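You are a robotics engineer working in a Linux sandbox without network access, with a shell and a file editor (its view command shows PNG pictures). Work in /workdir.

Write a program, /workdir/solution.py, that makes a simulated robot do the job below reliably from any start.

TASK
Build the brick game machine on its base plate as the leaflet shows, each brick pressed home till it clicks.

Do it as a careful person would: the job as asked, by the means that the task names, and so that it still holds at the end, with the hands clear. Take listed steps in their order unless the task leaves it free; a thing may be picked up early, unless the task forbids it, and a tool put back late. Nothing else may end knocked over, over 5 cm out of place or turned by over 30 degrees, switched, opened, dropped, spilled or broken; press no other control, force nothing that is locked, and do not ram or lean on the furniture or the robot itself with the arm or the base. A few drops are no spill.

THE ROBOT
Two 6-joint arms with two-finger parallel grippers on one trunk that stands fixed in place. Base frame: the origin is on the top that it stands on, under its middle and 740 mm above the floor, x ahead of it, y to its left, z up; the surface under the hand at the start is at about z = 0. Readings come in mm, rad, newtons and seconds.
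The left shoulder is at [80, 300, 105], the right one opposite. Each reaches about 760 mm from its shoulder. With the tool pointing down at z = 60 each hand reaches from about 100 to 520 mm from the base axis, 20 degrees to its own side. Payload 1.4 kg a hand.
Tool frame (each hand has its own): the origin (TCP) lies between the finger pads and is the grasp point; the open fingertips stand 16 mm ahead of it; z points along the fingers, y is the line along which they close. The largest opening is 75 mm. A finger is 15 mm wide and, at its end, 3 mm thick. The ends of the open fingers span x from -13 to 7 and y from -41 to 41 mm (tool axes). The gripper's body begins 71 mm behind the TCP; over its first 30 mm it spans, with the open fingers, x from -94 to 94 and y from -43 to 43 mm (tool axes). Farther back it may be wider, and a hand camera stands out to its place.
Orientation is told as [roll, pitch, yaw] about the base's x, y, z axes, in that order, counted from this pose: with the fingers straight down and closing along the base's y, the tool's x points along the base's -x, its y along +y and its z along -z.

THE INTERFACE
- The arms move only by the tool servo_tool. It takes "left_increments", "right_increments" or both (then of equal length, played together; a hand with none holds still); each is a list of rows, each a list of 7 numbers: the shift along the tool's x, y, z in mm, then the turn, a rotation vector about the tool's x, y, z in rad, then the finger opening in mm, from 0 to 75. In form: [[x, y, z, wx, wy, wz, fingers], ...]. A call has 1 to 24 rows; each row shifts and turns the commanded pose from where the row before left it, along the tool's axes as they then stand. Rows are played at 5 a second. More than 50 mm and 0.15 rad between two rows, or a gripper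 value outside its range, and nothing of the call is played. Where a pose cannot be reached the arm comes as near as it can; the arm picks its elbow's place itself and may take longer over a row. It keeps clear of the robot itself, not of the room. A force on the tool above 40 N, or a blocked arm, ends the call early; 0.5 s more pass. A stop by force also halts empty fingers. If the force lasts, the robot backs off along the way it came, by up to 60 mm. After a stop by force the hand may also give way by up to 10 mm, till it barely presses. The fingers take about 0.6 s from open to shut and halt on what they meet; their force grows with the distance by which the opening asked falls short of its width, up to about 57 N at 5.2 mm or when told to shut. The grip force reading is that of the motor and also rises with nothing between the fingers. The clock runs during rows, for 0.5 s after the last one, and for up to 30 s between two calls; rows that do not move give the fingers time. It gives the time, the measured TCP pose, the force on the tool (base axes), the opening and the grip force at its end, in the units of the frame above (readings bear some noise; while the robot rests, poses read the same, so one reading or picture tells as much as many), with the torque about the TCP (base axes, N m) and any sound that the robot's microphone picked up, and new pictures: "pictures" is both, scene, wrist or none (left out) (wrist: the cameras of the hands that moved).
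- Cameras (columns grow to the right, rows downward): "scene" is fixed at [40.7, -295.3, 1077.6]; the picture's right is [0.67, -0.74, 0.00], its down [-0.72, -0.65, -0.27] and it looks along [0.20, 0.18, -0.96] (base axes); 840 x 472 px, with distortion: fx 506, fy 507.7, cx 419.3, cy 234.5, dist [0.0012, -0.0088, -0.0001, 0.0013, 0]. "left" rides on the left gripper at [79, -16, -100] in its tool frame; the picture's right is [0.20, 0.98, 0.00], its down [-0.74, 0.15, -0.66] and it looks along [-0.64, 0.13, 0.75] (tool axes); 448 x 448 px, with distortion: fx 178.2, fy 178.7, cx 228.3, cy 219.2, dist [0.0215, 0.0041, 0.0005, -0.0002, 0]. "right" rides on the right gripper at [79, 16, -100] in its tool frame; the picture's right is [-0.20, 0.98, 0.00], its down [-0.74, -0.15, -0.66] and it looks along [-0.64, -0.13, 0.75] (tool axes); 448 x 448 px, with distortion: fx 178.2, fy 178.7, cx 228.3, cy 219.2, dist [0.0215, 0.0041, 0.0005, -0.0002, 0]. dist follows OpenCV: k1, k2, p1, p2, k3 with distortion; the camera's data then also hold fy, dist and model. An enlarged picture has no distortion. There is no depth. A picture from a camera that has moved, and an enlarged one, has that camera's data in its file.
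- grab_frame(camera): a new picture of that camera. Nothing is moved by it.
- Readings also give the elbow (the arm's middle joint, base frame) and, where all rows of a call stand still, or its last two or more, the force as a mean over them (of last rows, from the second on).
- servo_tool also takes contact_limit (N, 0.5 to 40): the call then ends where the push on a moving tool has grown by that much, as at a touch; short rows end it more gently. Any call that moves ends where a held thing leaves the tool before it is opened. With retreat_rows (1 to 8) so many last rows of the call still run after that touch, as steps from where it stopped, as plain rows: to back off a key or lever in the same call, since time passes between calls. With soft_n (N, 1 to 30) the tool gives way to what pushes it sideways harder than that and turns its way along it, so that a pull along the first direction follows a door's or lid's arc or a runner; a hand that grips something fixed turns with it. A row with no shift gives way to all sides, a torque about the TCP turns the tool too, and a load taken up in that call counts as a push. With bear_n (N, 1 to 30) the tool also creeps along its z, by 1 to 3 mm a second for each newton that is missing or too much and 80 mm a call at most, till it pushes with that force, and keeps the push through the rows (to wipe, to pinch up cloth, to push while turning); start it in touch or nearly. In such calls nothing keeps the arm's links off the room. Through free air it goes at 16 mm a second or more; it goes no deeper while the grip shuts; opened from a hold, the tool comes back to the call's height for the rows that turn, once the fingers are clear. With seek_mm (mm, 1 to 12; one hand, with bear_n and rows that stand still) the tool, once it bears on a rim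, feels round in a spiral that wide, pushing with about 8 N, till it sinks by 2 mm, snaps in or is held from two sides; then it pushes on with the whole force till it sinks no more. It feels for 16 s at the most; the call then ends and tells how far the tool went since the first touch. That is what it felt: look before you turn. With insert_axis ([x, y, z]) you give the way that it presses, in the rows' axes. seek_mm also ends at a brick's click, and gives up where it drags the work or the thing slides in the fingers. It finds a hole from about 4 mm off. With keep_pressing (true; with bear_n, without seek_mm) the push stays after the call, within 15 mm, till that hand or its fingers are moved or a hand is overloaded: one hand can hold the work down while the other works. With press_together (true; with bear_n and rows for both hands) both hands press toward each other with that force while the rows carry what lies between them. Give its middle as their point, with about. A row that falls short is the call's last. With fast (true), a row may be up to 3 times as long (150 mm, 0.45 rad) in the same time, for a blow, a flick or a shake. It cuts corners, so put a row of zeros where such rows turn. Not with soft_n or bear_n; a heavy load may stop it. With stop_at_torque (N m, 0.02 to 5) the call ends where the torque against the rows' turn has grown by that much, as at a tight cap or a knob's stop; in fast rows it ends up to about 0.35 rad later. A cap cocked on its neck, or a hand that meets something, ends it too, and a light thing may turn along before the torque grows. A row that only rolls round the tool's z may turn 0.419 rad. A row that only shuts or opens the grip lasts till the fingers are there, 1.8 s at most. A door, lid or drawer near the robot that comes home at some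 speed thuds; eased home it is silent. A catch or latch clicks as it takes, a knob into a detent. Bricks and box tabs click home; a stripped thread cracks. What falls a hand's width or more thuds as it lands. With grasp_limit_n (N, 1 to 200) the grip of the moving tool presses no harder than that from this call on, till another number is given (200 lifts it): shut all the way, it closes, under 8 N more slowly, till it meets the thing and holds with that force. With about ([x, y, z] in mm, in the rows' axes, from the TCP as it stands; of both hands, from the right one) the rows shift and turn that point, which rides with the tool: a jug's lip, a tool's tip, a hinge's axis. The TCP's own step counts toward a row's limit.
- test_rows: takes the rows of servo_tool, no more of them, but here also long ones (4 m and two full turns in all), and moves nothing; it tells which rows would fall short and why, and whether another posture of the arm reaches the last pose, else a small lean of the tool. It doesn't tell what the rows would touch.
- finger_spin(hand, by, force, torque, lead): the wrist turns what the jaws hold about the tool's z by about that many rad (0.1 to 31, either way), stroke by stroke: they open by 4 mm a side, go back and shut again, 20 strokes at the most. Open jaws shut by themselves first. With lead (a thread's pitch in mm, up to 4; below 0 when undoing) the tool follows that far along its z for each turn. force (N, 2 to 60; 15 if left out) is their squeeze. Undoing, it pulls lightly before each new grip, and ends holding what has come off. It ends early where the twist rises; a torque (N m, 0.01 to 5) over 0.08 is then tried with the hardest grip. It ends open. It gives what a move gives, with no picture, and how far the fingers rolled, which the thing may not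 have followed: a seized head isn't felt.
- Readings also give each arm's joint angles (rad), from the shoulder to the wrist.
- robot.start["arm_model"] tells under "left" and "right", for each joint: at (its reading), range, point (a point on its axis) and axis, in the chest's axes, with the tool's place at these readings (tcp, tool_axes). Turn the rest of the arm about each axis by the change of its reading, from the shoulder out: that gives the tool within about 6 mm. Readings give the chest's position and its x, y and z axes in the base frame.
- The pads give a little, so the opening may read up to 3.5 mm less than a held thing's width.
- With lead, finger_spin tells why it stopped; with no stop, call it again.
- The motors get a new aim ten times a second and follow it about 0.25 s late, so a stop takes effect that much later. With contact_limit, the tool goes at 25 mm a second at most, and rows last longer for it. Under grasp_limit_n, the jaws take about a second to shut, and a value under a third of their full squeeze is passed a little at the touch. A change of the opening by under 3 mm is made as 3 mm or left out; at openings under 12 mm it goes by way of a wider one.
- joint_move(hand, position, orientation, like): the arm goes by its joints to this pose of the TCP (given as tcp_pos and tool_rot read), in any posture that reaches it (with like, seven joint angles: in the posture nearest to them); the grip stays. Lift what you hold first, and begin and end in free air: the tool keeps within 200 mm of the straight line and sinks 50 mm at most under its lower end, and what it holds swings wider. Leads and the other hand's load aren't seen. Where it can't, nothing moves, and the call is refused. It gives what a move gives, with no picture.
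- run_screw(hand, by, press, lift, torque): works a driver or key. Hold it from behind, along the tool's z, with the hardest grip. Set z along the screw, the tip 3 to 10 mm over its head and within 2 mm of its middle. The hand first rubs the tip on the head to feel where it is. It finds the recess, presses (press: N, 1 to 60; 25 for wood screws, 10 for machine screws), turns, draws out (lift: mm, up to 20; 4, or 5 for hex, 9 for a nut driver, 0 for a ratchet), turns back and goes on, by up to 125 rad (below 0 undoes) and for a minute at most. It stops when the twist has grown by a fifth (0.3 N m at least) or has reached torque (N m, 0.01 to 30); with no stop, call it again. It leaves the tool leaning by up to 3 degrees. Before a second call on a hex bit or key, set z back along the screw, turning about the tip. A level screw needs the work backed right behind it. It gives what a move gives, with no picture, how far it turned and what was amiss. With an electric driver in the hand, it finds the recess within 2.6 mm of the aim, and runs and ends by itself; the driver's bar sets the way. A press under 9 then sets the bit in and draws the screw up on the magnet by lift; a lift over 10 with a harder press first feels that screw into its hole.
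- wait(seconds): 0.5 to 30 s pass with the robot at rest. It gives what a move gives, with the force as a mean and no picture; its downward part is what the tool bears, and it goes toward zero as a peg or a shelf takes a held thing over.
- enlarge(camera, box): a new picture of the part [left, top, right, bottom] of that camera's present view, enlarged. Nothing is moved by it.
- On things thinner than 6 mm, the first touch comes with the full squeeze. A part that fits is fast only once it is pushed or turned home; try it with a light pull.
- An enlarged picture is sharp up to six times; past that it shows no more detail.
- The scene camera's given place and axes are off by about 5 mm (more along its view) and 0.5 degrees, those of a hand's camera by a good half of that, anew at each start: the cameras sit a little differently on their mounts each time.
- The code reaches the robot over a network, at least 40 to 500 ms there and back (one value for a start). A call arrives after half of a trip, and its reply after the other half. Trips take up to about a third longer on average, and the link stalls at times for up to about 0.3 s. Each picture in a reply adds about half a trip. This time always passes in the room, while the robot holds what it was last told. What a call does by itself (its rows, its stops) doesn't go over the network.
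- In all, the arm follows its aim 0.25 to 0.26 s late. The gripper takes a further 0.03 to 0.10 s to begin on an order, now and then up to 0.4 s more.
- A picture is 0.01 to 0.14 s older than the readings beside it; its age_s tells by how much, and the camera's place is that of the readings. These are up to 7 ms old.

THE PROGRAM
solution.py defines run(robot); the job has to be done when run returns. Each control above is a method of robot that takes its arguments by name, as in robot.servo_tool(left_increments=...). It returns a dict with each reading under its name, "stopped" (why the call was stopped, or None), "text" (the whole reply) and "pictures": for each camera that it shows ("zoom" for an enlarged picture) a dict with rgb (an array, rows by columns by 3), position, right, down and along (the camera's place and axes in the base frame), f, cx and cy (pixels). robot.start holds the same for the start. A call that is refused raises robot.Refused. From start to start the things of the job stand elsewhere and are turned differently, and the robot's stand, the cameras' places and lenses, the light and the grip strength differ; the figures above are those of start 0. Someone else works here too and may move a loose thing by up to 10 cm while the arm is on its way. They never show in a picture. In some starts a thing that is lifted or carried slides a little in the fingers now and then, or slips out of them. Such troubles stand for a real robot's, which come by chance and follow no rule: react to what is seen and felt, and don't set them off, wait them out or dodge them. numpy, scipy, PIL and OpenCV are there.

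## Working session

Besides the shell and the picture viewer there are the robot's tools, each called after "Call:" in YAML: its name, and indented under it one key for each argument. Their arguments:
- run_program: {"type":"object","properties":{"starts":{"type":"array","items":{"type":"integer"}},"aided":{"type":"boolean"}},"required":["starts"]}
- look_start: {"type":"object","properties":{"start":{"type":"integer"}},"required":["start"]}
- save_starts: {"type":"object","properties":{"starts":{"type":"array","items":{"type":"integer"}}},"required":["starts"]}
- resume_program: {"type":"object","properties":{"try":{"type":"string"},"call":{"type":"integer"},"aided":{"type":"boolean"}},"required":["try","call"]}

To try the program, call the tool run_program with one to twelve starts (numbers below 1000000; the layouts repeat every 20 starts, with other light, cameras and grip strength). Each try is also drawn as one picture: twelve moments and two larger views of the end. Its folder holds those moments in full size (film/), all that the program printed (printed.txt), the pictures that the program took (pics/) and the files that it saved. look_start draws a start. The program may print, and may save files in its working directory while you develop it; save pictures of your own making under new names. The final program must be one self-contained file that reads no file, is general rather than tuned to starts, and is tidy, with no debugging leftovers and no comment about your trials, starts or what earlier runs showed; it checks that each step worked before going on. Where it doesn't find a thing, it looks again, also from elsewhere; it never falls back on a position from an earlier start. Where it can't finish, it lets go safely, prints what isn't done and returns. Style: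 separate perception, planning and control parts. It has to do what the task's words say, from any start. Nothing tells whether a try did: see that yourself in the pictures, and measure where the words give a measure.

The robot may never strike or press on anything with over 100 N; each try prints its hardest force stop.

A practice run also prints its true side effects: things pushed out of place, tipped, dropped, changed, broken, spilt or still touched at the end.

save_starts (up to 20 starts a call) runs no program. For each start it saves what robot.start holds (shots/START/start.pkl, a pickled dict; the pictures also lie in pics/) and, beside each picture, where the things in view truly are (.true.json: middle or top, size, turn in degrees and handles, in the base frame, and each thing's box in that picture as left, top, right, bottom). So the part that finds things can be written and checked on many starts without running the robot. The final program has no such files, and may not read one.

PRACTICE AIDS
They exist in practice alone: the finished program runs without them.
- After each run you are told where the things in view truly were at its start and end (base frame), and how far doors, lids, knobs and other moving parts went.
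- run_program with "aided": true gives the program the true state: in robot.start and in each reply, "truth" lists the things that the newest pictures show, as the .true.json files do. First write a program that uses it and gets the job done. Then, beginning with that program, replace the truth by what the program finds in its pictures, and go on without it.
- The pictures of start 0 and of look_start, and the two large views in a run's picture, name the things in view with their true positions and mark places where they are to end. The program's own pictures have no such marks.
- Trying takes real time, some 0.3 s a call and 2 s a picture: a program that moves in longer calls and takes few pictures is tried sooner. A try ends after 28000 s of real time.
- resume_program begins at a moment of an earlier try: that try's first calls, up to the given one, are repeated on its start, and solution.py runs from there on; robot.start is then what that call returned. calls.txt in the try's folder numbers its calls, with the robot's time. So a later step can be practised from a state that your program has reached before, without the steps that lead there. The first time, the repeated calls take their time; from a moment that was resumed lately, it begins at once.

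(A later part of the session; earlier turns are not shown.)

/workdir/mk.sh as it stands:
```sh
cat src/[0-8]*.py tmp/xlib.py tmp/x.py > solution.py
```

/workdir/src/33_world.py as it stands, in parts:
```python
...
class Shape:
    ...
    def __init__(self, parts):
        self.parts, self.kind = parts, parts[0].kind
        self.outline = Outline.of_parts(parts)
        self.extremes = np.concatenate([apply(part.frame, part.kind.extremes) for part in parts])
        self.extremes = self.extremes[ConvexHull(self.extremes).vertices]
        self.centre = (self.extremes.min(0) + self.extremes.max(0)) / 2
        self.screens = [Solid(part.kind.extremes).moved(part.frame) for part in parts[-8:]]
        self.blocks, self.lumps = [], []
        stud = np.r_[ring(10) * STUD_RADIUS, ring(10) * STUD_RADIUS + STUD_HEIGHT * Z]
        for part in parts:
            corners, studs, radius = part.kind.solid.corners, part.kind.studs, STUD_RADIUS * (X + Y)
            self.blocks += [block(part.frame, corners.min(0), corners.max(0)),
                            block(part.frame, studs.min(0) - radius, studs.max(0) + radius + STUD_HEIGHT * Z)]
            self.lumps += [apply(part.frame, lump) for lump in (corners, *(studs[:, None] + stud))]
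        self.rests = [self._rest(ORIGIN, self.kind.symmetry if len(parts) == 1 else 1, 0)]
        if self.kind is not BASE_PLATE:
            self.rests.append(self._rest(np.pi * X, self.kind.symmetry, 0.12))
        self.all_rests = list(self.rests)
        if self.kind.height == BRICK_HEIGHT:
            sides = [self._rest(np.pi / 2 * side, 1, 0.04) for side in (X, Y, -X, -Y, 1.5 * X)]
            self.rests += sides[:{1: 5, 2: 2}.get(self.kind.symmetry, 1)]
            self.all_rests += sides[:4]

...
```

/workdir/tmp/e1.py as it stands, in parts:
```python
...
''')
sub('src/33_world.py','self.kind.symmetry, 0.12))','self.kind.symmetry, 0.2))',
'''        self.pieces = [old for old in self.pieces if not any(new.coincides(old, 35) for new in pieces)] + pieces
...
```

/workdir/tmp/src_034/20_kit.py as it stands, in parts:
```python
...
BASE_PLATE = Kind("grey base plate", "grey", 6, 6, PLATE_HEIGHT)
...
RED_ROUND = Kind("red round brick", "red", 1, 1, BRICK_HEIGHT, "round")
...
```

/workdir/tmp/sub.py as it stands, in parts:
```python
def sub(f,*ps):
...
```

```bash
cd /workdir && cat src/50_space.py src/60_arm.py
```

```text
# =============================================================================
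# Planning: free space, routes and viewpoints
# =============================================================================

PARKED = np.array([0, -0.55, 1.55, 1.4, np.pi / 2, 0])
DRAWN_BACK = np.array([-0.25, 1.6, 1.4, np.pi / 2])
HIGHEST_PIECE = 40.0
LEAST_WIDTH = 430.0
LEAST_SLACK = 0.07
HARDEST_PRESS = 34.0
NO_LOAD = np.zeros((0, 3))
SURVEY_BOXES = [(left, 0, left + 216, 216) for left in (0, 116, 232)]


def pressing_aim(chain, q, point, force):
    """The joint aims that make a point of the tool press straight down."""
    return q - chain.jacobian(q, point)[2] * force / JOINT_STIFFNESS


def table_cells(side, near, far):
    """Places in front of the robot that lie between near and far to one side."""
    cells = np.array([(x, side * y, 10.0) for x in range(50, 560, 20) for y in np.arange(near, far, 20)]).reshape(-1, 3)
    feet = (cells[:, 0] < 125) & (np.abs(np.abs(cells[:, 1]) - 300) < 115)
    return cells[~feet & (norm(cells) > 85)]


@functools.cache
def hand_balls(opening, side):
    """Balls (x, y, z, radius) in the tool frame that cover fingers, gripper, camera and wrist."""
    levels, backs, thicknesses = np.array(FINGER_SECTIONS)[::-1].T
    balls = []
    for z in (16, 13, 9, 4, -2, -9, -18, -29, -42, -52):
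        back, thickness = np.interp(z, levels, backs), np.interp(z, levels, thicknesses)
        balls += [(x, way * (opening / 2 + y), z, (TIP - z) / 20)
                  for x in np.linspace(back, 6.5, 3 if z > 0 else 6) for y in (0, thickness) for way in (-1, 1)]
    balls += [(x, y, z, 12) for x in (-86, -58, -30, -2) for y in (-36, -12, 12, 36) for z in (-70, -95)]
    balls += [(-44, 0, z, radius) for z, radius in ((-125, 36), (-166, 46), (-205, 46))]
    balls += [(85, -16 * side, -107, 19), (55, -12 * side, -120, 12), (25, -8 * side, -130, 14)]
    return np.array(balls, float)


def link_balls(chain, q):
    """Balls that cover elbow and forearm; the forearm's tube starts beside the elbow's axis."""
    (_, shoulder, elbow, wrist, *_), axes, _ = chain.skeleton(q)
    corner = wrist - rot(-axes[1] * chain.crook) @ (wrist - elbow) * np.cos(chain.crook)
    return np.c_[[(shoulder + 2 * elbow) / 3, elbow, *np.linspace(corner, wrist, 5)], [42, 55, 48, 38, 38, 38, 50]]


def link_block(start, end, across, radius):
    along = unit(end - start)
    return block(pose(np.c_[np.cross(across, along), across, along], start),
                 [-radius, -radius, 0], [radius, radius, norm(end - start)])


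def arm_blocks(chain, q):
    """Upper arm, forearm and hand."""
    points, axes, tool = chain.skeleton(q)
    return [link_block(points[1], points[2], axes[1], 40), link_block(points[2], points[3], axes[1], 40),
            block(tool, [-100, -70, -260], [105, 70, 20])]


def stand_blocks(arms):
    """The camera pole and the arms' feet, amply."""
    blocks = [block(pose(), [-52, -52, 0], [52, 52, 45]), block(pose(), [-150, -40, 0], [35, 40, 900])]
    for arm in arms:
        foot = shift(arm.chain.base * (X + Y))
        blocks += [block(foot, [-38, -102, 0], [38, 102, 10]), block(foot, [-38, -38, 0], [38, 38, 60]),
                   block(foot, [-52, -52, 60], [56, 52, 140])]
    return blocks


def stand_gaps(chain, points):
    """How far the points lie outside of the margin that the robot keeps from its feet, shoulders and pole."""
    def beyond(*excesses):
        return np.sqrt(sum(np.maximum(excess, 0) ** 2 for excess in excesses))

    x, y, z = points.T
    ahead, aside = np.abs(x - chain.base[0]), np.abs(np.abs(y) - abs(chain.base[1]))
    return np.min([beyond(ahead - 37, aside - 101, z - 10) - 7, beyond(ahead - 5, aside - 77, np.abs(z - 43)) - 35,
                   beyond(np.hypot(x, y) - 40, z - 30) - 17, beyond(x + 0.1 * z, np.abs(y)) - 30,
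                   beyond(x, np.abs(y) - 200, z - 90) - 20], 0)


def upper_arm_gaps(shoulder, elbow, points):
    along = np.clip((points - shoulder) @ (elbow - shoulder) / norm(elbow - shoulder) ** 2, 0, 1)
    return norm(points - shoulder - np.outer(along, elbow - shoulder)) - np.interp(along, [0, 0.5], [37, 24])


def room_blocks(world):
    """Table, board, and bounds that keep the hands off the leaflet and the walls."""
    far, board = 2000, world.board
    if board is None:
        blocks = [block(pose(), [-far] * 3, [far, far, HIGHEST_PIECE])]
        foot, half_width, right, left = [480, 0, 0], far, -LEAST_WIDTH, LEAST_WIDTH
    else:
        blocks = [block(pose(), [-far] * 3, [far, far, 0]), block(pose(), [*board.low, -far], [*board.high, BOARD_HEIGHT])]
        foot, half_width = [board.high[0] + 30, (board.low[1] + board.high[1]) / 2, 0], 235
        right, left = min(board.low[1] - 140, -LEAST_WIDTH), max(board.high[1] + 140, LEAST_WIDTH)
    leaflet = block(shift(foot) @ turn(0.25 * Y), [0, -half_width, 0], [far, half_width, far])
    return blocks + [leaflet, block(pose(), [foot[0] + 130, -far, 0], [far] * 3),
                     block(pose(), [-far, left, 0], [far] * 3), block(pose(), [-far] * 3, [far, right, far])]


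class Blocks:
    """Boxes, stacked for quick measuring."""

    def __init__(self, blocks):
        frames = np.array([frame for frame, _ in blocks])
        self.axes, self.halves = frames[:, :3, :3], np.array([half for _, half in blocks])[:, None]
        self.middles = frames[:, None, :3, 3] @ self.axes

    def distances(self, points):
        beyond = np.abs(points @ self.axes - self.middles) - self.halves
        outside = np.maximum(beyond, 0)
        deepest = np.maximum(np.maximum(beyond[..., 0], beyond[..., 1]), beyond[..., 2])
        return (np.sqrt(np.einsum("bni,bni->bn", outside, outside)) + np.minimum(deepest, 0)).min(0)

    def clearance(self, frame, balls):
        return (self.distances(apply(frame, balls[:, :3])) - balls[:, 3]).min()


class Space:
    """The room that one arm has among the given things, which are widened by a margin."""

    def __init__(self, arm, arms, world, things, margin=0.0):
        self.arm = arm
        blocks = room_blocks(world) + [each for thing in things for each in thing.blocks]
        blocks = [(frame, half + margin * (1 - np.abs(frame[2, :3]))) for frame, half in blocks]
        self.room = Blocks(blocks)
        self.other_arm = Blocks([each for other in arms if other is not arm for each in arm_blocks(other.chain, PARKED)])

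    def posture(self, tool, slack=LEAST_SLACK):
        q = self.arm.calibration.solve(tool)
        return q if self.arm.chain.slack(q) >= slack else None

    def clearance(self, q, opening, load=NO_LOAD):
        return min(self.room_clearance(q, opening, load), self.own_clearance(q, opening))

    def room_clearance(self, q, opening, load=NO_LOAD):
        """The least gap between the surroundings and the arm with the points of its load."""
        balls = np.r_[hand_balls(round(opening), self.arm.side), np.c_[load, np.zeros(len(load))]]
        return min(self.room.clearance(self.arm.calibration.tool(q), balls),
                   self.room.clearance(pose(), link_balls(self.arm.chain, q)))

    def own_clearance(self, q, opening):
        """Roughly how much hand and forearm have to spare before the robot stops them short of itself."""
        chain, hand = self.arm.chain, hand_balls(round(opening), self.arm.side)
        (_, shoulder, elbow, *_), _, tool = chain.skeleton(q)
        points, radii = np.split(np.r_[np.c_[apply(tool, hand[:, :3]), hand[:, 3]], link_balls(chain, q)[2:]], [3], 1)
        gaps = np.minimum(stand_gaps(chain, points), self.other_arm.distances(points)) - radii[:, 0]
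        return min(gaps.min(), (upper_arm_gaps(shoulder, elbow, points[:len(hand)]) - hand[:, 3]).min())

    def route(self, start, goal, opening, load=NO_LOAD):
        """Postures that lead from start to goal, over things or drawn back where need be."""
        def detours(q):
            lifted = [q + lift * np.array([0, -1, 0.3, 0, 0, 0]) for lift in (0.12, 0.3)]
            drawn_back = np.r_[q[0], DRAWN_BACK, q[5]]
            return [[], lifted[:1], lifted[1:], [drawn_back], [lifted[0], drawn_back]]

        def travel(path):
            return np.r_[0, np.cumsum(norm(np.diff(path, axis=0) * [350, 350, 300, 220, 170, 100]))]

        def shortfall(path):
            marks = travel(path)
            for gone in np.arange(8, marks[-1], 16):
                q = np.array([np.interp(gone, marks, column) for column in path.T])
                wanted = min(22, first + 0.15 * gone, last + 0.15 * (marks[-1] - gone)) - 2
                yield wanted - self.clearance(q, opening, load)

        first, last = (self.clearance(q, opening, load) for q in (start, goal))
        paths = [np.array([start, *out, *back[::-1], goal]) for out in detours(start) for back in detours(goal)]
        for path in sorted(paths, key=lambda path: travel(path)[-1]):
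            if all(missing <= 0 for missing in shortfall(path)):
                return list(path[1:])
        return list(min(paths, key=lambda path: sum(max(missing, 0) for missing in shortfall(path)))[1:])

    def viewpoints(self, centre, distance, asides=(0, 0.55, -0.55)):
        """Postures that show a point in the free half of the hand's picture, the steepest view first."""
        mount = self.arm.calibration.mount
        bearing = np.arctan2(*(centre - self.arm.chain.base)[1::-1])
        tools = [tool_pose(ORIGIN, bearing, lean, sway) @ turn(Z * roll) for lean in np.arange(-1.0, 0.45, 0.2)
                 for sway in np.arange(-0.6, 0.65, 0.2) for roll in np.arange(-2.4, 2.5, 0.6)]
        for aside in asides:
            sight = mount[:3, :3] @ unit(np.array([aside, -0.52, 1]))
            for tool in sorted(tools, key=lambda tool: tool[2, :3] @ sight):
                tool[:3, 3] = centre - tool[:3, :3] @ (mount[:3, 3] + distance * sight)
                q = self.posture(tool) if tool[2, :3] @ sight < -0.5 else None
                if q is not None and q[1] > -0.7 and q[2] < 2.5 and self.clearance(q, FULL_OPENING) > 20:
                    yield q

    def cover(self, cells, variant=0):
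        """Few postures, each with a box of the hand's picture, that together show the cells from above."""
        arm, lens, random = self.arm, Picture(self.arm.lens, pose()), np.random.default_rng(variant)
        room = Solid(box([-58, -58, 0], [58, 58, 140])).moved(shift(arm.chain.base * (X + Y)))
        fingers = [solid.moved(inverse(arm.calibration.mount)) for solid in finger_solids(FULL_OPENING, 2)]
        shots = []
        for q in random.uniform([-1.3, -0.7, 1.0, 1.2, 0.8, -1.9], [1.7, 0.4, 2.1, 1.45, 2.35, 1.9], (1800, 6)):
            if arm.chain.forward(q)[2, 3] < 110 or self.clearance(q, FULL_OPENING) < 20:
                continue
            camera = arm.calibration.tool(q) @ arm.calibration.mount
            seen, eye = apply(inverse(camera), cells), camera[:3, 3]
            good = (norm(seen) < 450) & (eye[2] > 0.72 * norm(seen)) & ~room.blocks(cells, eye, 0)
            for finger in fingers:
                good &= ~finger.blocks(seen, ORIGIN, 12)
            pixels, margin = lens.project(seen), 36 * lens.f / np.maximum(seen[:, 2:], 1)
            shots += [(q, area, good & ((pixels - margin > area[:2]) & (pixels + margin < area[2:])).all(1))
                      for area in SURVEY_BOXES]
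        shown, chosen = np.array([shot[2] for shot in shots]), []
        while shown.sum(1).max() > 1:
            best = shown.sum(1).argmax()
            chosen.append(shots[best][:2])
            shown = shown[:, ~shown[best]]
        return sorted(chosen, key=lambda shot: (shot[0][5] > 0, shot[0][0] * np.sign(shot[0][5])))

    def diverse_viewpoints(self, centre, count, distances):
        """Views of a point from postures that differ as much as they can, the steepest view first."""
        options = []
        for distance in distances:
            if len(options) < 5 * count:
                options += itertools.islice(self.viewpoints(centre, distance, (-0.2, 0.2)), 50 * count)
        options, chosen = np.array(options), options[:1]
        while len(chosen) < min(count, len(options)):
            chosen.append(options[norm((options[:, None] - chosen) * [2, 2, 2, 2, 2, 1]).min(1).argmax()])
        return chosen

    def release_pose(self, held, opening, spots):
        """The tool's pose that lays the held piece on the first spot it can, tipped as little as need be."""
        for spot, tip in itertools.product(spots, sorted(np.arange(-0.4, 0.41, 0.1), key=abs)):
            tool = spot @ inverse(held.frame) @ shift(held.centre) @ turn(tip * Y) @ shift(-held.centre)
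            tool[2, 3] += apply(spot, held.shape.extremes)[:, 2].min() - apply(tool, held.extremes)[:, 2].min()
            q = self.posture(tool, 0.05)
            if q is not None and self.posture(shift(30 * Z) @ tool, 0.05) is not None and self.clearance(q, opening) > -2:
                return tool
        return None

    def fingertip_pose(self, point, along):
        """The tool's pose to press down on a point of a row of studs with the shut fingers, or None."""
        options = []
        for yaw, pitch, roll in itertools.product(np.arange(4) * np.pi / 2, np.arange(-0.8, 0.65, 0.2), (0, -0.4, 0.4)):
            tool = tool_pose(ORIGIN, along + yaw, pitch, roll)
            tip = np.array([np.clip(-30 * pitch, FINGER_SECTIONS[0][1], 6.5), 0, TIP])
            tool[:3, 3] = point - apply(tool, tip)
            q, above = self.posture(tool), self.posture(shift(20 * Z) @ tool)
            if q is None or above is None or self.arm.chain.slack(pressing_aim(self.arm.chain, q, tip, HARDEST_PRESS)) < 0.03:
                continue
            if self.clearance(self.arm.calibration.solve(shift(4 * Z) @ tool), 0) > 2:
                options.append((norm(self.arm.chain.jacobian(q, tip)[2, 3:]) + 60 * (yaw % np.pi > 1) + 50 * abs(pitch), tool))
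        return min(options, key=lambda option: option[0], default=(0, None))[1]


# =============================================================================
# Control: one soft arm with its gripper and camera
# =============================================================================

class Setback(Exception):
    """A step did not work and may be tried anew."""


class ModelMoved(Setback):
    """The model has to be found again first."""


class OutOfReach(Setback):
    """An arm cannot take a pose, or the robot keeps it from there."""


class Arm:
    """Drives the joints through their friction: each one moves only when its aim is a band ahead of it."""

    BAND = np.array([7, 25, 21, 22, 18, 18]) * 1e-3
    STICTION = np.array([[6, 18, 12, 7, 7, 0], [6, 3, 8, 7, 8, 0]]) * 1e-3
    PULSE_GAIN = np.array([0.45, 0.8, 0.6, 0.55, 0.45, 0.55])
    PULSE_SCATTER = np.array([1.2, 4.0, 3.0, 2.0, 1.2, 1.2]) * 1e-3
    SHOULDER = np.eye(6)[1]

    def __init__(self, robot, hand, sounds):
        self.robot, self.hand, self.side = robot, hand, HANDS[hand]
        self.chain = Chain(robot.start["arm_model"][hand], np.round(robot.start["chest position"]), self.side)
        self.lens = robot.start["pictures"][hand]
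        self.sounds = sounds
        self._read(robot.start)
        self.aim = self.q.copy()
        self.push = np.zeros(6)
        self.bands, self.stiction = np.array([self.BAND] * 2), self.STICTION.copy()
        self.fingers = FULL_OPENING
        self.held = self.grasp = None
        self.given_mount = inverse(self.chain.forward(self.q)) @ camera_frame(self.lens)
        self.calibration = Calibration(self.chain, self.given_mount)

    def _read(self, reply):
        self.reply = reply
        angles = np.array(reply[f"{self.hand}_joint angles"])[MOVING_JOINTS]
        implied = self.chain.solve(tool_pose(reply[f"{self.hand}_tcp_pos"], *reply[f"{self.hand}_tool_rot"][::-1]))
        agree = implied is not None and np.abs(implied - angles).max() < 0.01
        self.q = (angles + implied) / 2 if agree else angles
        self.opening = reply[f"{self.hand}_gripper_width"]
        self.force = np.array(reply[f"{self.hand}_contact_force"])
        self.sounds += (reply.get("heard") or "").replace(",", " ").split()

    @property
    def tool(self):
        return self.calibration.tool(self.q, self.push)

    @property
    def load(self):
        """The held piece in the base frame."""
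        return Thing(self.held.shape, self.tool @ self.held.frame)

    @property
    def has_load(self):
        return self.held is not None and self.opening > self.grasp.width - 3

    def posture(self, tool):
        q = self.calibration.solve(tool)
        if self.chain.slack(q) < 0.025:
            raise OutOfReach(f"the {self.hand} arm does not reach")
        return q

    def _rows(self, aims):
        poses = [self.chain.forward(q) for q in [self.aim, *aims]]
        return {f"{self.hand}_increments": [[*twist_between(a, b).tolist(), float(self.fingers)]
                                            for a, b in zip(poses, poses[1:])]}

    def allows(self, way, aims):
        """Whether the robot would take these joint aims at the end of a way, with the fingers as they are."""
        short = re.search(r"short: rows? ([\d, ]+)", self.robot.test_rows(**self._rows([*way, *aims]))["text"])
        return short is None or max(map(int, re.findall(r"\d+", short[1]))) <= len(way)

    def play(self, aims, step=45.0):
        """Sends joint aims, one to a row unless they lie more than a step apart. Tells whether none fell short."""
        aims = self._paced(np.clip(aims, *(self.chain.limits + [0.012, -0.012]).T), step)
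        for first in range(0, len(aims), 24):
            self._read(self.robot.servo_tool(**self._rows(aims[first:first + 24])))
            self.aim = np.array(aims[first:first + 24][-1])
            if self.reply["stopped"]:
                self.aim = self.q.copy()
                raise Setback(f"the {self.hand} arm was stopped: {self.reply['stopped']}")
            if f"{self.hand} hand out of reach" in self.reply["text"]:
                self.reset_aim()
                return False
        return True

    def reset_aim(self):
        """Rows count from the commanded pose, which any stop changes; this makes it the present pose."""
        self.aim = self.q.copy()
        with contextlib.suppress(self.robot.Refused):
            self._read(self.robot.joint_move(hand=self.hand, position=self.reply[f"{self.hand}_tcp_pos"],
                                             orientation=self.reply[f"{self.hand}_tool_rot"],
                                             like=self.reply[f"{self.hand}_joint angles"]))

    def _paced(self, aims, step):
        """The aims with as many between them as keeps each row within the step."""
        result, last = [], self.aim
        for aim in aims:
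            for count in itertools.count(1):
                between = np.linspace(last, aim, count + 1)
                poses = [self.chain.forward(q) for q in between]
                twists = np.array([twist_between(a, b) for a, b in zip(poses, poses[1:])])
                if norm(twists[:, :3]).max() <= step and norm(twists[:, 3:]).max() <= 0.14:
                    break
            result += list(between[1:])
            last = aim
        return result

    def lead(self, change):
        """How far the aims have to be ahead of joints that are to change by so much."""
        return np.clip(change / 0.004, -1, 1) * np.where(change > 0, self.bands[1], self.bands[0])

    def follow(self, path):
        """Takes the joints briskly along a path, and tells whether they got to its end."""
        changes = np.diff([self.q, *path], axis=0)
        aims = [q + 0.85 * self.lead(change) for q, change in zip(path, changes)]
        self.push = np.where(np.abs(changes[-1]) > 0.004, np.sign(changes[-1]), self.push)
        return self.play(aims + aims[-1:] * 2) or np.abs(self.q - path[-1]).max() < 0.06

    def slide(self, tool):
        """Takes the tool gently along a straight line, and learns from how far each joint trails."""
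        start, step = self.tool, twist_between(self.tool, tool)
        shares = np.linspace(0, 1, int(norm(step[:3]) / 25) + 2)[1:]
        path = [self.q] + [self.posture(twisted(start, step * share)) for share in shares]
        changes = np.diff(path, axis=0)
        self.push = np.where(np.abs(changes[-1]) > 0.004, np.sign(changes[-1]), self.push)
        self.play([self.q + 0.9 * self.lead(changes[0])])
        aims = [q + self.lead(change) for q, change in zip(path[1:], changes)]
        if self.play(aims + aims[-1:], 12.0):
            entries = (changes[-1] > 0).astype(int), range(6)
            trail = np.clip(np.sign(changes[-1]) * (self.aim - self.q), 0.2 * self.BAND, 1.9 * self.BAND)
            self.bands[entries] += 0.4 * (trail - self.bands[entries]) * (np.abs(changes[-1]) > 0.015)
        elif norm(twist_between(self.tool, tool)[:3]) > 12:
            raise OutOfReach(f"the {self.hand} arm fell short of its aim")

    def misalignment(self, carried, target, tolerance, hover=0.0):
        """How far a frame that rides on the tool is from its target, and how the joints change that, in tolerances.

        With a hover, the frame is to wait that high, where the shoulder alone will bring it down onto the target.
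        """
        now, jacobian = self.tool @ carried, self.chain.jacobian(self.q, carried[:3, 3])
        error = np.r_[target[:3, 3] - now[:3, 3], rotvec(target[:3, :3] @ now[:3, :3].T)]
        landing = np.eye(6)
        if hover:
            landing[[0, 1, 3, 4, 5], 2] = -jacobian[[0, 1, 3, 4, 5], 1] / jacobian[2, 1]
        return (landing @ error + hover * np.eye(6)[2]) / tolerance, landing @ jacobian / tolerance[:, None]

    def nudge(self, error, effect):
        """Mends a misalignment by a brief pulse on those joints that add the least scatter."""
        def plan(joints):
            change = np.zeros(6)
            change[list(joints)] = np.linalg.lstsq(effect[:, joints], error, rcond=None)[0]
            left, scatter = error - effect @ change, np.hypot(self.PULSE_SCATTER, 0.25 * change) * (change != 0)
            return not within_tolerance(left, 0.8), left @ left + ((effect * scatter) ** 2).sum(), change

        choices = (joints for count in range(1, 7) for joints in itertools.combinations(range(6), count))
        change = min(map(plan, choices), key=lambda option: option[:2])[2]
        start, way, size = self.q, np.sign(change), np.abs(change)
        entries = (way > 0).astype(int), range(6)
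        pulse = self.bands[entries] + self.stiction[entries] + np.minimum(size / self.PULSE_GAIN, size + 0.009)
        self.push = np.where(way != 0, way, self.push)
        if self.play([start + way * pulse, start + change], 49.0):
            lacking = way * (start + change - self.q) / self.PULSE_GAIN
            self.stiction[entries] += np.clip(lacking * 0.7 / (1 + size / 0.01), -0.005, 0.005)
            self.stiction = np.clip(self.stiction, self.STICTION - 0.012, self.STICTION + 0.016)

    def align(self, carried, target, tolerance, hover=0.0, tries=8):
        for _ in range(tries):
            error, effect = self.misalignment(carried, target, tolerance, hover)
            if within_tolerance(error):
                break
            self.nudge(error, effect)

    def swing(self, point, height):
        """Brings a point of the tool to a height by the shoulder, while friction holds the other joints."""
        start, slope = self.q, self.chain.jacobian(self.q, point)[2, 1]
        way = self.push[1] = 1 if apply(self.tool, point)[2] > height else -1
        for extra in (0, 0.005, 0.01):
            to_go = (height - apply(self.tool, point)[2]) / slope
            if extra and way * to_go * -slope < 1.0:
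                break
            taut = self.q[1] - start[1] + way * (self.bands[int(way > 0), 1] + extra)
            self.play(start + np.outer(taut + np.linspace(0, to_go, 3), self.SHOULDER), 12.0)

    def swing_up(self, height):
        self.swing(TIP * Z, apply(self.tool, TIP * Z)[2] + height)

    def rise(self, height):
        """Lifts the tool straight up or, where the arm cannot do that, by the shoulder alone."""
        goal = shift(height * Z) @ self.tool
        try:
            self.slide(goal)
        except OutOfReach:
            self.swing(TIP * Z, apply(goal, TIP * Z)[2])

    def press(self, point, force):
        """Presses a point of the tool straight down."""
        aim = pressing_aim(self.chain, self.q, point, force - 1.5 * (1 - self.SHOULDER)) + self.lead(self.SHOULDER)
        self.play([*np.linspace(self.aim, aim, 4)[1:], aim, aim])

    def relax(self):
        self.play(np.linspace(self.aim, self.q + 0.7 * self.lead(-self.SHOULDER), 3)[1:])

    def grip(self, opening):
        self.fingers = opening
        self.play([self.aim] * 2)

    def take(self, area):
        """A view of an area of the hand's picture, once the arm is at rest."""
        for _ in range(3):
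            data = self.robot.enlarge(camera=self.hand, box=list(area))["pictures"]["zoom"]
            view = View(data, self.calibration, self.q, self.push.copy(), self.opening)
            moved = twist_between(self.chain.forward(self.q) @ self.given_mount, camera_frame(data))
            if norm(moved[:3]) < 2 and norm(moved[3:]) < 0.013:
                break
            self.play([self.aim])
        return view

    def look(self, points, margin=12.0):
        """A view that shows the given points of the base frame."""
        seen = apply(inverse(self.tool @ self.calibration.mount), points)
        flat = seen[:, :2] / np.maximum(seen[:, 2:], 30)
        flat *= 1 + self.lens["dist"][0] * (flat ** 2).sum(1, keepdims=True)
        size = np.array(self.lens["rgb"].shape[1::-1])
        pixels = np.clip(flat * self.lens["f"] + [self.lens["cx"], self.lens["cy"]], 0, size)
        side = int(np.clip(np.ptp(pixels, axis=0).max() + 2 * margin, size.min() / 5, size.min()))
        left, top = np.clip((pixels.min(0) + pixels.max(0) - side) / 2, 0, size - side).astype(int).tolist()
        return self.take([left, top, left + side, top + side])


def tolerances(across, height, tilt, yaw):
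    return np.array([across, across, height, tilt, tilt, yaw])


def within_tolerance(error, factor=1.0):
    return max(norm(error[:2]), abs(error[2]), norm(error[3:5]), abs(error[5])) < factor
```

```bash
cd /workdir && cat src/55_grasps.py; cat tmp/xlib.py tmp/x.py
```

```text
# =============================================================================
# Planning: grasps, and the way of each piece from the table to its place
# =============================================================================

STANDOFF = 42.0
SET_DOWN_COST = 6.0
EASY_COST = 13.0


@dataclass(eq=False)
class Grasp:
    tool: np.ndarray  # in the piece's frame
    width: float
    facing: int       # the side of the piece that the camera is on
    pitch: float      # lean of the tool about the line along which the fingers close
    on_studs: bool = False
    skew: tuple = (0, 0, 0)  # the turn that the closing fingers will give the piece

    @property
    def across(self):
        """The piece's axis between the faces that are gripped."""
        return rot(self.skew).T @ self.tool[:3, 1]

    @property
    def opening(self):
        """For the approach. A grasp of the studs begins with the fingertips on the piece's top."""
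        return self.width + 4 if self.on_studs else min(FULL_OPENING, self.width + 14 + 22 * norm(self.skew))

    @property
    def release(self):
        return self.width + (2.5 if self.on_studs else 6)


def facings(kind):
    """Index, yaw and gripped width for each side that a piece can be taken from."""
    count = 16 if kind.form == "round" else 4
    for index in range(count):
        if index % 2 or kind.form != "slope":
            yield index, 2 * np.pi * index / count, 2 * kind.half[1 - index % 2]


def tip_corners(tool):
    return apply(tool, [(x, 0, TIP) for x in (FINGER_SECTIONS[0][1], 6.5)])


def engaged_studs(part):
    """The studs that the part is pressed onto, in its own frame."""
    studs = apply(inverse(part.frame), np.concatenate([apply(other.frame, other.kind.studs) for other in LEAFLET]))
    return studs[(np.abs(studs) < [*part.kind.half, 1]).all(1)]


@functools.cache
def building_grasps(part):
    """Grasps from above whose pads lie over the middle of the studs that take the part."""
    kind, middle = part.kind, engaged_studs(part).mean(0)
    loads = [middle, -middle] if norm(middle) > 1 else [middle]
    grasps = []
    for (facing, yaw, width), pitch, load in itertools.product(facings(kind), np.arange(-0.75, 0.5, 0.15), loads):
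        holds = [(width, 5, 8.5, False) if kind.height == BRICK_HEIGHT else (width, 2, 1.5, False)]
        if len(kind.studs) == 2 and facing % 2 and abs(pitch) < 0.35:
            holds.append((PITCH + 2 * STUD_RADIUS, 1.5, kind.height + 0.6, True))
        for gripped, pad, lowest, on_studs in holds:
            tool = tool_pose(load, yaw, pitch)
            tool = tool @ shift([-0.5, -load @ tool[:3, 1], pad - TIP])
            tool[2, 3] += lowest - tip_corners(tool)[:, 2].min()
            grasps.append(Grasp(tool, gripped, facing, pitch, on_studs))
    return grasps


@functools.cache
def moving_grasps(kind):
    """Grasps from all around, with the fingertips short of the faces that the piece may lie on."""
    inner = Solid(box([*-kind.half, 0], [*kind.half, kind.height])).planes
    inner[:, 3] += np.where(np.abs(inner[:, 2]) > 0.5, 1.0 if kind.height == PLATE_HEIGHT else 6.0, 4.0)
    grasps = []
    for (facing, yaw, width), pitch in itertools.product(facings(kind), np.radians(np.arange(-180, 180, 10))):
        tool = tool_pose(kind.centre, yaw, pitch) @ shift([-0.5, 0, 4 - TIP])
        ahead = inner[inner[:, :3] @ tool[:3, 2] > 0.3]
        excess = (tip_corners(tool) @ ahead[:, :3].T + ahead[:, 3]) / (ahead[:, :3] @ tool[:3, 2])
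        grasps.append(Grasp(tool @ shift(-Z * max(0, excess.max())), width, facing, pitch))
    return grasps


def skewed(grasps, piece):
    """For a piece in a tight place: the narrow grasps, turned a little about the vertical."""
    middle = shift(piece.kind.centre)
    return [replace(grasp, tool=middle @ turn(skew) @ inverse(middle) @ grasp.tool, skew=skew)
            for grasp in grasps if grasp.width < 40 for skew in np.outer([-0.35, -0.18, 0.18, 0.35], piece.frame[2, :3])]


def away_from_neighbours(part, others):
    """The level way, in the model's axes, that leads from the part away from those beside it."""
    def blocked(way):
        points = apply(part.frame, part.kind.studs * (X + Y) + PLATE_HEIGHT / 4 * Z) + way * PITCH * 0.6
        return any((other.kind.solid.distance(apply(inverse(other.frame), points)) < 0).any() for other in others)

    return sum((-way for way in (X, Y, -X, -Y) if blocked(way)), ORIGIN)


def filled(parts, point):
    return any(part.kind.solid.distance(apply(inverse(part.frame), point)) < 0.5 for part in parts)


def juts_out(part):
    """Whether there is air below the studs that take the part, so that a hard push would pry its bearer off."""
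    foot = apply(part.frame, engaged_studs(part)[0])
    return not all(filled(LEAFLET, foot - depth * Z) for depth in np.arange(1, foot[2], PLATE_HEIGHT))


def rising_forces(part):
    """A light touch, then small steps from where the part's studs may go in up to what they can need."""
    count = len(engaged_studs(part))
    most = min(7 + 5 * count, 6 + 3.5 * count if juts_out(part) else HARDEST_PRESS)
    return [3.5, *np.arange(max(2 * count + 1, 5), most - 0.5, 1 + count / 2), most]


@dataclass(eq=False)
class PressingSpot:
    part: Part
    top: np.ndarray  # in the model's frame
    forces: np.ndarray


def pressing_spots(parts):
    """Where fingertips can press the parts home, the newest first and each one's middle before its ends."""
    for part in parts[:0:-1]:
        studs = engaged_studs(part)
        if juts_out(part):
            groups, forces = studs[:, None], np.arange(3, 10, 1.5)
        else:
            groups = [studs] + [studs[studs[:, 0] * way > 0] for way in (-1, 1)]
            forces = np.arange(4, min(14 + 3.5 * len(studs), HARDEST_PRESS + 1), 5)
        for group in groups:
            top = apply(part.frame, np.clip(group.mean(0), part.kind.studs.min(0), part.kind.studs.max(0)) + STUD_HEIGHT * Z)
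            if not filled(parts, top):
                yield PressingSpot(part, top, forces)


def free_places(arms, world, without=None):
    """Level places with room around them: one that both arms reach, and one before each arm."""
    things = [thing for thing in world.things if thing is not without]
    places = np.concatenate([table_cells(side, 0, 380) for side in HANDS.values()])
    places[:, 2] = world.board.height(places)
    places = places[(np.abs(world.board.inside(places)) > 52) & (places[:, 0] < world.board.high[0])]
    room = Blocks([each for thing in things for each in thing.blocks] + stand_blocks(arms)).distances(places)
    merit = np.minimum(room, 85) + 0.4 * np.minimum(norm(places - world.model.frame[:3, 3]), 190) - 1000 * (room < 45)
    strain = [0.3 * np.maximum(np.abs(norm(places - arm.chain.base) - 340) - 60, 0) for arm in arms]
    return places[sorted({(merit - each).argmax() for each in (np.max(strain, 0), *strain)})]


def spots_at(places, rests):
    return [shift(place + rest.height * Z) @ turn(Z * angle) @ rest.frame
            for rest in rests for place in places for angle in np.arange(12) * np.pi / 6]


def spots_as_held(arms, world, arm):
    """Where the piece in this arm's hand could be laid, the least change of posture first."""
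    def change(spot):
        q = arm.calibration.solve(spot @ inverse(arm.held.frame))
        return np.inf if q is None else norm(q - arm.q) + 3 * (1 - spot[2, 2])

    return sorted(spots_at(free_places(arms, world), arm.held.shape.all_rests), key=change)


@dataclass
class Move:
    """Take a piece, then build it in or, if a spot is given, set it down there."""
    cost: float
    piece: Thing
    arm: object
    grasp: Grasp
    spot: np.ndarray = None


def cheapest_first(moves):
    return sorted((move for move in moves if move.cost < np.inf), key=lambda move: move.cost)


def least_cost(moves):
    return min((move.cost for move in moves), default=np.inf)


class Planner:
    """Plans for one part of the leaflet in the world as it now stands. Moves like those tried before cost more."""

    def __init__(self, arms, world, part, tried=()):
        self.arms, self.world, self.part, self.kind, self.tried = arms, world, part, part.kind, tried
        self.exact = {arm: Space(arm, arms, world, world.things) for arm in arms}
        self.open_side = away_from_neighbours(part, world.model.shape.parts)
        self.building_cost = functools.cache(self._building_cost)

    def seat(self, arm, tool_in_piece, release, lenient=False):
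        """Cost and pose of the best of the equal ways to seat a piece that is held like this."""
        slack = LEAST_SLACK - 0.03 * lenient
        space, load = self.exact[arm], engaged_studs(self.part).mean(0)
        best = np.inf, None
        for target in equal_poses(self.kind, self.part.frame):
            tool = self.world.model.frame @ target @ tool_in_piece
            point = apply(inverse(target @ tool_in_piece) @ self.part.frame, load)
            off_load = abs((apply(tool, point) - apply(tool, (TIP - 4) * Z)) @ np.cross(Z, tool[:3, 1]))
            q = space.posture(tool, slack)
            if off_load > 6.5 or q is None or space.posture(shift(30 * Z) @ tool, slack) is None:
                continue
            aim = pressing_aim(arm.chain, q, point, HARDEST_PRESS)
            gap = space.clearance(q, release)
            if arm.chain.slack(aim) > slack - 0.04 and gap > -0.9 * lenient:
                cost = (norm(arm.chain.jacobian(q, point)[2, 3:]) / 60) ** 2 + 2 / (1 + gap) + off_load / 4
                to_eye = (target @ tool_in_piece)[:3, :3] @ unit(arm.calibration.mount[:3, 3] - point)
                poor_view = 30 * max(0, 0.55 - to_eye[2]) + 5 * max(0, -to_eye @ self.open_side)
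                best = min(best, (cost + 0.15 / arm.chain.slack(q) + poor_view, target), key=lambda option: option[0])
        return best

    def _building_cost(self, arm, grasp):
        return self.seat(arm, grasp.tool, grasp.release)[0] + 3 * grasp.on_studs + (grasp.width > 40)

    def _handicap(self, arm, grasp, frame):
        likeness = [(0.4 + 0.6 * np.exp(-(wrap(move.grasp.pitch - grasp.pitch) / 0.3) ** 2))
                    * (1 if norm(move.piece.frame[:3, 3] - frame[:3, 3]) < 30 else 0.6)
                    for move in self.tried if move.arm is arm and move.grasp.facing == grasp.facing]
        return sum(likeness) ** 2

    def _hold_cost(self, space, frame, grasp):
        tool, opening = frame @ grasp.tool, grasp.opening
        lean, roll = 1 + tool[2, 2], abs(tool[2, 1])
        if lean > 0.5 or roll > (0.2 if self.kind.form == "round" else 0.47):
            return np.inf
        if grasp.on_studs and (frame[2, 2] < 0.995 or not space.arm.chain.swings_steeply(frame[:3, 3])):
            return np.inf
        q, above = space.posture(tool), space.posture(shift(STANDOFF * Z) @ tool)
        if q is None or above is None or space.room_clearance(q, opening) < -3:
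            return np.inf
        gap = space.room_clearance(space.arm.calibration.solve(shift(3 * Z) @ tool), opening)
        own_gap = min(space.own_clearance(q, opening), space.own_clearance(above, opening))
        if gap < 0.5 or own_gap < -5 or space.room_clearance(above, opening) < 3:
            return np.inf
        awkward = 4 * lean + roll * (30 if self.kind.height == PLATE_HEIGHT else 8) + 8 * norm(grasp.skew)
        cramped = 6 / (1 + gap) + max(0, 25 - own_gap) / 2.5 + 0.1 / space.arm.chain.slack(q)
        return awkward + cramped + self._handicap(space.arm, grasp, frame)

    def _holds(self, spaces, frame, grasps):
        """The cost of each arm and grasp that can take a piece lying at this pose."""
        costs = {(space.arm, grasp): self._hold_cost(space, frame, grasp) for space in spaces for grasp in grasps}
        return {hold: cost for hold, cost in costs.items() if cost < np.inf}

    def _direct(self, spaces, piece):
        holds = self._holds(spaces, piece.frame, building_grasps(self.part))
        return [Move(cost + self.building_cost(*hold), piece, *hold) for hold, cost in holds.items()]

    def _by_way_of_table(self, spaces, piece):
        """The first moves of series that set the piece down once, twice or three times before it is built in."""
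        def first_moves(holds, goals):
            for (arm, grasp), cost in holds.items():
                options = [(to_go + there_cost + 20 * wrap(grasp.pitch - other.pitch) ** 2, spot)
                           for to_go, spot, there in goals for (other_arm, other), there_cost in there.items()
                           if arm is other_arm and grasp.facing == other.facing and abs(wrap(grasp.pitch - other.pitch)) < 0.36]
                to_go, spot = min(options, key=lambda option: option[0], default=(np.inf, None))
                yield Move(cost + SET_DOWN_COST + to_go, piece, arm, grasp, spot)

        places, grasps = free_places(self.arms, self.world, piece), moving_grasps(self.kind)
        start = self._holds(spaces, piece.frame, grasps + skewed(grasps, piece))
        goals = [(least_cost(self._direct(spaces, Thing(piece.shape, spot))), spot)
                 for spot in spots_at(places, piece.shape.rests[:1])]
        goals = [(cost, spot, self._holds(spaces, spot, grasps)) for cost, spot in goals if cost < np.inf]
        yield list(first_moves(start, goals))
        if start:
            stops = [(spot, self._holds(spaces, spot, grasps)) for spot in spots_at(places, piece.shape.all_rests)]
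            for _ in range(2):
                goals = [(least_cost(first_moves(holds, goals)), spot, holds) for spot, holds in stops]
                yield list(first_moves(start, goals))

    def moves(self):
        """Moves with any of the pieces of the part's kind, the best first."""
        spaces = {piece: [Space(arm, self.arms, self.world, [t for t in self.world.things if t is not piece], 2.0)
                          for arm in self.arms] for piece in self.world.pieces if piece.kind is self.kind}
        direct = {piece: self._direct(spaces[piece], piece) for piece in spaces}
        yield from cheapest_first(move for moves in direct.values() for move in moves if move.cost <= EASY_COST)
        for piece in sorted(direct, key=lambda piece: least_cost(direct[piece])):
            others = [move for move in direct[piece] if move.cost > EASY_COST]
            for detours in self._by_way_of_table(spaces[piece], piece):
                yield from cheapest_first(others + detours)
                others = []


def best_heading(arms, world):
    """The base plate's pose, of its four equal ones, in which the parts are easiest to seat."""
    def effort(frame):
        total = 0
        for count, part in enumerate(LEAFLET[1:], 1):
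            planner = Planner(arms, World(world.board, Thing(model_shape(LEAFLET[:count]), frame)), part)
            grasps = [grasp for grasp in building_grasps(part) if grasp.facing < 4 and -0.7 < grasp.pitch < 0.2]
            costs = [min(planner.building_cost(arm, grasp) for grasp in grasps) for arm in arms]
            total += min(*costs, 100) + 0.3 * min(max(costs), 10)
        return total - 8 * frame[0, 1]

    return min(equal_poses(BASE_PLATE, world.model.frame), key=effort)

import pickle,time,traceback,builtins
np.set_printoptions(precision=2,suppress=True,linewidth=220)
LOGF=open('dev.txt','w');REC=dict(pulses=[],views=[],fits=[]);NOW=dict(t=0,call=0,pic=0)
def log(*a): builtins.print(f"[{NOW['t']:.0f} c{NOW['call']} v{len(REC['views'])-1}]",*a,file=LOGF,flush=True)
def print(*a):
    log('PRINT',*a)
    if not str(a[0]).startswith(('Step','Not done: the','Setback')): builtins.print(f"{NOW['t']:.0f}",*a)
class Spy:
    def __init__(s,r):
        s.r=r;s.start=dict(r.start)
        if RESUME: s.start['pictures']=pickle.load(open(f'/workdir/runs/{RESUME[0]}/rec.pkl','rb'))['start']['pictures']
        s.Refused=r.Refused
    def __getattr__(s,n):
        def f(**k):
            if NOW['t']>LIMIT: raise KeyboardInterrupt
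            x=getattr(s.r,n)(**k);NOW['call']+=1;NOW['t']=x.get('t',NOW['t'])
            if x.get('heard'): log('HEARD',x['heard'],'|',[f.name for f in traceback.extract_stack() if f.name not in ('_','f','play')][-2:])
            elif 'heard' in x['text']: log('LOSTSOUND',n,x['text'][-200:])
            if x.get('stopped'): log('STOPPED',x['stopped'],[l for l in x['text'].split('\n') if not l.startswith(('left','right','chest','t:'))])
            if 'out of reach' in x['text']: log('SHORT',[l for l in x['text'].split('\n') if 'out of reach' in l],[f.name for f in traceback.extract_stack() if f.name not in ('_','f','play')][-3:])
            return x
        return f
def wrapm(owner,name):
    def deco(w):
        old=getattr(owner,name) if owner else globals()[name]
        def f(*a,**k): return w(old,*a,**k)
        setattr(owner,name,f) if owner else globals().__setitem__(name,f)
    return deco
DEG=np.array([1,1,1,57.3,57.3,57.3])
def desc(t): return f"{t.kind.name} {t.centre.round()} y{np.degrees(heading(t.frame)):.0f} t{np.degrees(np.arccos(np.clip(t.frame[2,2],-1,1))):.0f} s{t.score:.2f}"
@wrapm(Arm,'take')
def _(o,a,area):
    v=o(a,area);d=dict(v.data);d['rgb']=cv2.imencode('.jpg',d['rgb'],[cv2.IMWRITE_JPEG_QUALITY,97,cv2.IMWRITE_JPEG_SAMPLING_FACTOR,cv2.IMWRITE_JPEG_SAMPLING_FACTOR_444])[1]
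    w=JOB[0].world
    REC['views'].append(dict(data=d,hand=a.hand,q=v.q,camera=v.camera,mount=a.calibration.mount,opening=v.opening,board=w.board and w.board.low,model=w.model and (w.model.frame.copy(),len(w.model.shape.parts))));return v
@wrapm(Arm,'nudge')
def _(o,a,e,J):
    q=a.q.copy();K=(a.bands.copy(),a.stiction.copy());aims=[];p=a.play
    a.play=lambda A,*r:(aims.append(np.array(A)),p(A,*r))
    try:o(a,e,J)
    finally:del a.play
    REC['pulses'].append((a.hand,q,aims[0]-q,a.q-q,K,e))
@wrapm(None,'refit')
def _(o,p,t,c,f=()):
    r=o(p,t,c,f);REC['fits'].append((len(REC['views'])-1,t.kind.name,len(t.shape.parts),t.frame.copy(),c,r.frame.copy(),r.score,[x.extremes for x in f]));return r
@wrapm(None,'pieces_in')
def _(o,v,*a):
    r=o(v,*a)
    if JOB[0].world.pieces:log('  found',[desc(t) for t in r if t.score>.4])
    return r
@wrapm(None,'mount_from_fingertips')
def _(o,v):
    r=o(v);log('mount',round(r[1],2));return r
@wrapm(Job,'prepare')
def _(o,j):
    r=o(j);log('board',j.world.board.low,'offsets',[a.calibration.offsets*1e3 for a in j.arms])
    for t in j.world.things:log('  ',desc(t))
    return r
@wrapm(None,'pick_up')
def _(o,s,m):
    log(f'PICK #{LEAFLET.index(JOB[0].missing[0])}',desc(m.piece),m.arm.hand,f'own {s.space(m.arm).own_clearance(m.arm.calibration.solve(m.piece.frame@m.grasp.tool),m.grasp.opening):.0f} cost {m.cost:.1f} facing {m.grasp.facing} pitch {m.grasp.pitch:.2f} studs {m.grasp.on_studs} skew {norm(m.grasp.skew):.2f}',None if m.spot is None else m.spot[:3,3].round());snap()
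    o(s,m);log('  held',m.arm.opening,f'{m.arm.held.score:.2f}',twist_between(inverse(m.grasp.tool),m.arm.held.frame)*DEG)
@wrapm(None,'close_in')
def _(o,a,p,g,m):
    n=len(REC['pulses']);o(a,p,g,m);log('  grasp err',twist_between(p.frame@g.tool,a.tool)*DEG,'pulses',len(REC['pulses'])-n,f"s{REC['fits'][-1][6]:.2f}")
@wrapm(Seating,'observe')
def _(o,s,*a):
    o(s,*a);log('    ',[f.name for f in traceback.extract_stack() if f.name not in ('_','f','clicks')][-1][:5],getattr(s.arm,'asked',0),'miss',s.miss*DEG,f'{s.arm.held.score:.2f} {s.model.score:.2f}','F',s.arm.force,'W',s.seat[:3,3].round(1),(s.model.frame[2,:2]*57).round(1),f'd{norm(s.ranging.sights[-1])-s.ranging.distance:.1f}');s.arm.asked=0
@wrapm(Seating,'run')
def _(o,s):
    r=o(s);log('SEATED',s.part.kind.name);return r
@wrapm(None,'press_with_fingertips')
def _(o,s,p):
    n=len(s.sounds);o(s,p);log('FINGERTIP',p.part.kind.name,p.top.round(),'click' in s.sounds[n:])
@wrapm(Arm,'press')
def _(o,a,p,f,*t):
    o(a,p,f,*t);a.asked=f
    if not a.held: log('     tip',f,'F',a.force,apply(inverse(JOB[0].world.model.frame)@a.tool,p).round(1))
@wrapm(Seating,'let_go')
def _(o,s):
    o(s)
    if DEVLOOK: s.arm.look(s.model.extremes)
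@wrapm(Job,'prepare')
def _(o,j):
    if RESUME is None: return o(j)
    R=pickle.load(open(f'/workdir/runs/{RESUME[0]}/rec.pkl','rb'));restore(j,R['snaps'][RESUME[1]]);NOW['call']=RESUME[1];return True
@wrapm(Job,'build')
def _(o,j):
    try:o(j)
    except Exception as e:
        if not isinstance(e,Setback):print(traceback.format_exc()[-900:])
        raise
@wrapm(Arm,'allows')
def _(o,*a):
    r=o(*a);log('  allows',r);return r
@wrapm(None,'likeliest_offset')
def _(o,f):
    r=o(f)
    if f:log('    offset',r,'after',f[-1])
    return r
for _n in ('look_around','search_table','find_model','inspect_model'):
    @wrapm(Station,_n)
    def _(o,*a,_n=_n):
        log(_n);return o(*a)
JOB=[];SNAPS={}
@wrapm(Job,'__init__')
def _(o,j,r): o(j,r);JOB.append(j)
def snap():
    j=JOB[0];w=j.world
    SNAPS[NOW['call']]=pickle.loads(pickle.dumps(dict(arms=[dict(aim=a.aim,push=a.push,bands=a.bands,stiction=a.stiction,fingers=a.fingers,given_mount=a.given_mount,mount=a.calibration.mount,offsets=a.calibration.offsets,q=a.q) for a in j.arms],board=w.board.low,model=(w.model.frame,len(w.model.shape.parts)),pieces=[(p.kind.name,p.frame) for p in w.pieces])))
def restore(j,S):
    for a,d in zip(j.arms,S['arms']):
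        d=dict(d);a.calibration.mount=d.pop('mount');a.calibration.offsets=d.pop('offsets');a.__dict__.update(d)
    w=j.world;w.board=Board(S['board'],S['board']+BOARD_SIZE);w.model=Thing(model_shape(LEAFLET[:S['model'][1]]),S['model'][0]);K={k.name:k for k in KIT}
    w.pieces=[Thing(piece_shape(K[n]),f,.8) for n,f in S['pieces']]
@wrapm(None,'run')
def _(o,robot):
    try: o(Spy(robot))
    except KeyboardInterrupt: print('LIMIT')
    except Exception: print(traceback.format_exc()[-900:])
    finally:
        builtins.print('built',17-len(JOB[0].missing),'t',round(NOW['t']),'cpu',round(time.process_time()));REC['snaps']=SNAPS;REC['start']=robot.start;pickle.dump(REC,open('rec.pkl','wb'))
LIMIT=3600;RESUME=None;DEVLOOK=False
```

```bash
cd /workdir && cat tmp/sub.py && python3 - <<'E'
import sys; sys.path.insert(0,'tmp')
from sub import sub
sub('src/33_world.py',"        if self.kind is not BASE_PLATE:\n","        if self.kind not in (BASE_PLATE, RED_ROUND):\n")
sub('tmp/xlib.py',"REC['start']=robot.start;pickle.dump(REC,open('rec.pkl','wb'))","""REC['start']=robot.start
        size=len(pickle.dumps(REC))
        for v in REC['views']:
            if size<36e6: break
            old=v['data']['rgb'];v['data']['rgb']=cv2.imencode('.jpg',cv2.imdecode(old,1),[cv2.IMWRITE_JPEG_QUALITY,80])[1];size-=len(old)-len(v['data']['rgb'])
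        pickle.dump(REC,open('rec.pkl','wb'))""")
E
sh mk.sh; cat tmp/t20.py | head -60; (time timeout 550 python3 tmp/t20.py 4 14) 2>&1 | tail -50
```

```text
def sub(f,*ps):
    s=open(f).read()
    for a,b in zip(ps[::2],ps[1::2]):
        if isinstance(a,tuple):
            i=s.index(a[0]);j=s.index(a[1],i) if a[1] else len(s);s=s[:i]+b+s[j:]
        else:
            assert a in s,a;s=s.replace(a,b)
    open(f,'w').write(s)
exec(open('/workdir/tmp/ds.py').read())
from multiprocessing import Pool
def world(s):
    T=[dict(t,k=SHORT[t['name']]) for t in truth(s)];b=[t for t in T if t['k']=='BASE'][0]
    # board from which pieces stand on it
    best=max(((x,y) for x in range(160,240,3) for y in np.arange(-440,-360,5)+b['centre'][1]),key=lambda c:sum((min(0,d) if t['foot_top_z'][0]>7 else -abs(d+5)*.3 if 3<t['tilt']<50 else min(0,-d-10)) for t in T if t['k']!='BRD' for d in [Board(np.array(c),np.array(c)+BOARD_SIZE).inside(np.array(t['centre']))]))
    w=World(Board(np.array(best),np.array(best)+BOARD_SIZE),Thing(model_shape(LEAFLET[:1]),pose(rot(Z*np.radians(b['yaw'])),[*b['centre'][:2],9])))
    for t in T:
        if t['k'] in('BASE','BRD'):continue
        sh=piece_shape(KINDS[t['k']]);c=np.array(t['centre']);R=turn(Z*np.radians(t['yaw']+(90 if t['k']=='SLO' or t['k']=='RED' else 0)))
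        if t['tilt']>50:R=R@turn(X*np.pi/2*(1 if s%2 else -1))
        elif t['tilt']>3:R=turn(np.array([-Y,X,Y,-X])[np.r_[c[:2]-w.board.low,w.board.high-c[:2]].argmin()]*np.radians(t['tilt']))@R
        w.pieces.append(Thing(sh,shift(c)@R@shift(-sh.centre)))
    return w
def one(s):
    class R: start=pickle.load(open(f'/workdir/shots/{s}/start.pkl','rb'))
    arms=[Arm(R,h,[]) for h in HANDS];w=world(s);t0=time.time();w.model.frame=best_heading(arms,w);o=f'{s} y{np.degrees(heading(w.model.frame))+90:.0f} {time.time()-t0:.0f}s '
    for n,part in enumerate(LEAFLET[1:],1):
        w.model.shape=model_shape(LEAFLET[:n])
        if not any(p.kind is part.kind for p in w.pieces):continue
        for i in range(4):
            m=next(Planner(arms,w,part).moves(),None)
            if m is None:o+=f'!!{NAME[part.kind]}{n}';break
            if m.spot is None:w.pieces.remove(m.piece);o+=f'{m.arm.hand[0]}{m.cost:.0f}';break
            o+=m.arm.hand[0].upper()+'>';m.piece.frame=m.spot
        o+=' '
    return o+f'{time.time()-t0:.0f}s'
if __name__=='__main__':print(*Pool(2).map(one,[int(a) for a in sys.argv[1:]] or range(20),1),sep='\n')
4 y11 5s r2 r4 L>r2 r3 R>r5 R>r5 L>r2 L>r3 r2 r3 r3 r5 r2 r2 r3 24s
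14 y-18 5s r2 r2 r2 r2 r8 R>L>r5 r3 r8 r2 R>r3 r4 R>r5 r2 r3 L>r2 57s

real	0m57.546s
user	1m21.321s
sys	0m0.103s
```

```bash
cd /workdir && cp -r src tmp/src_037 && sh mk.sh && python3 -c "import solution"
```

```text
(no output)
```

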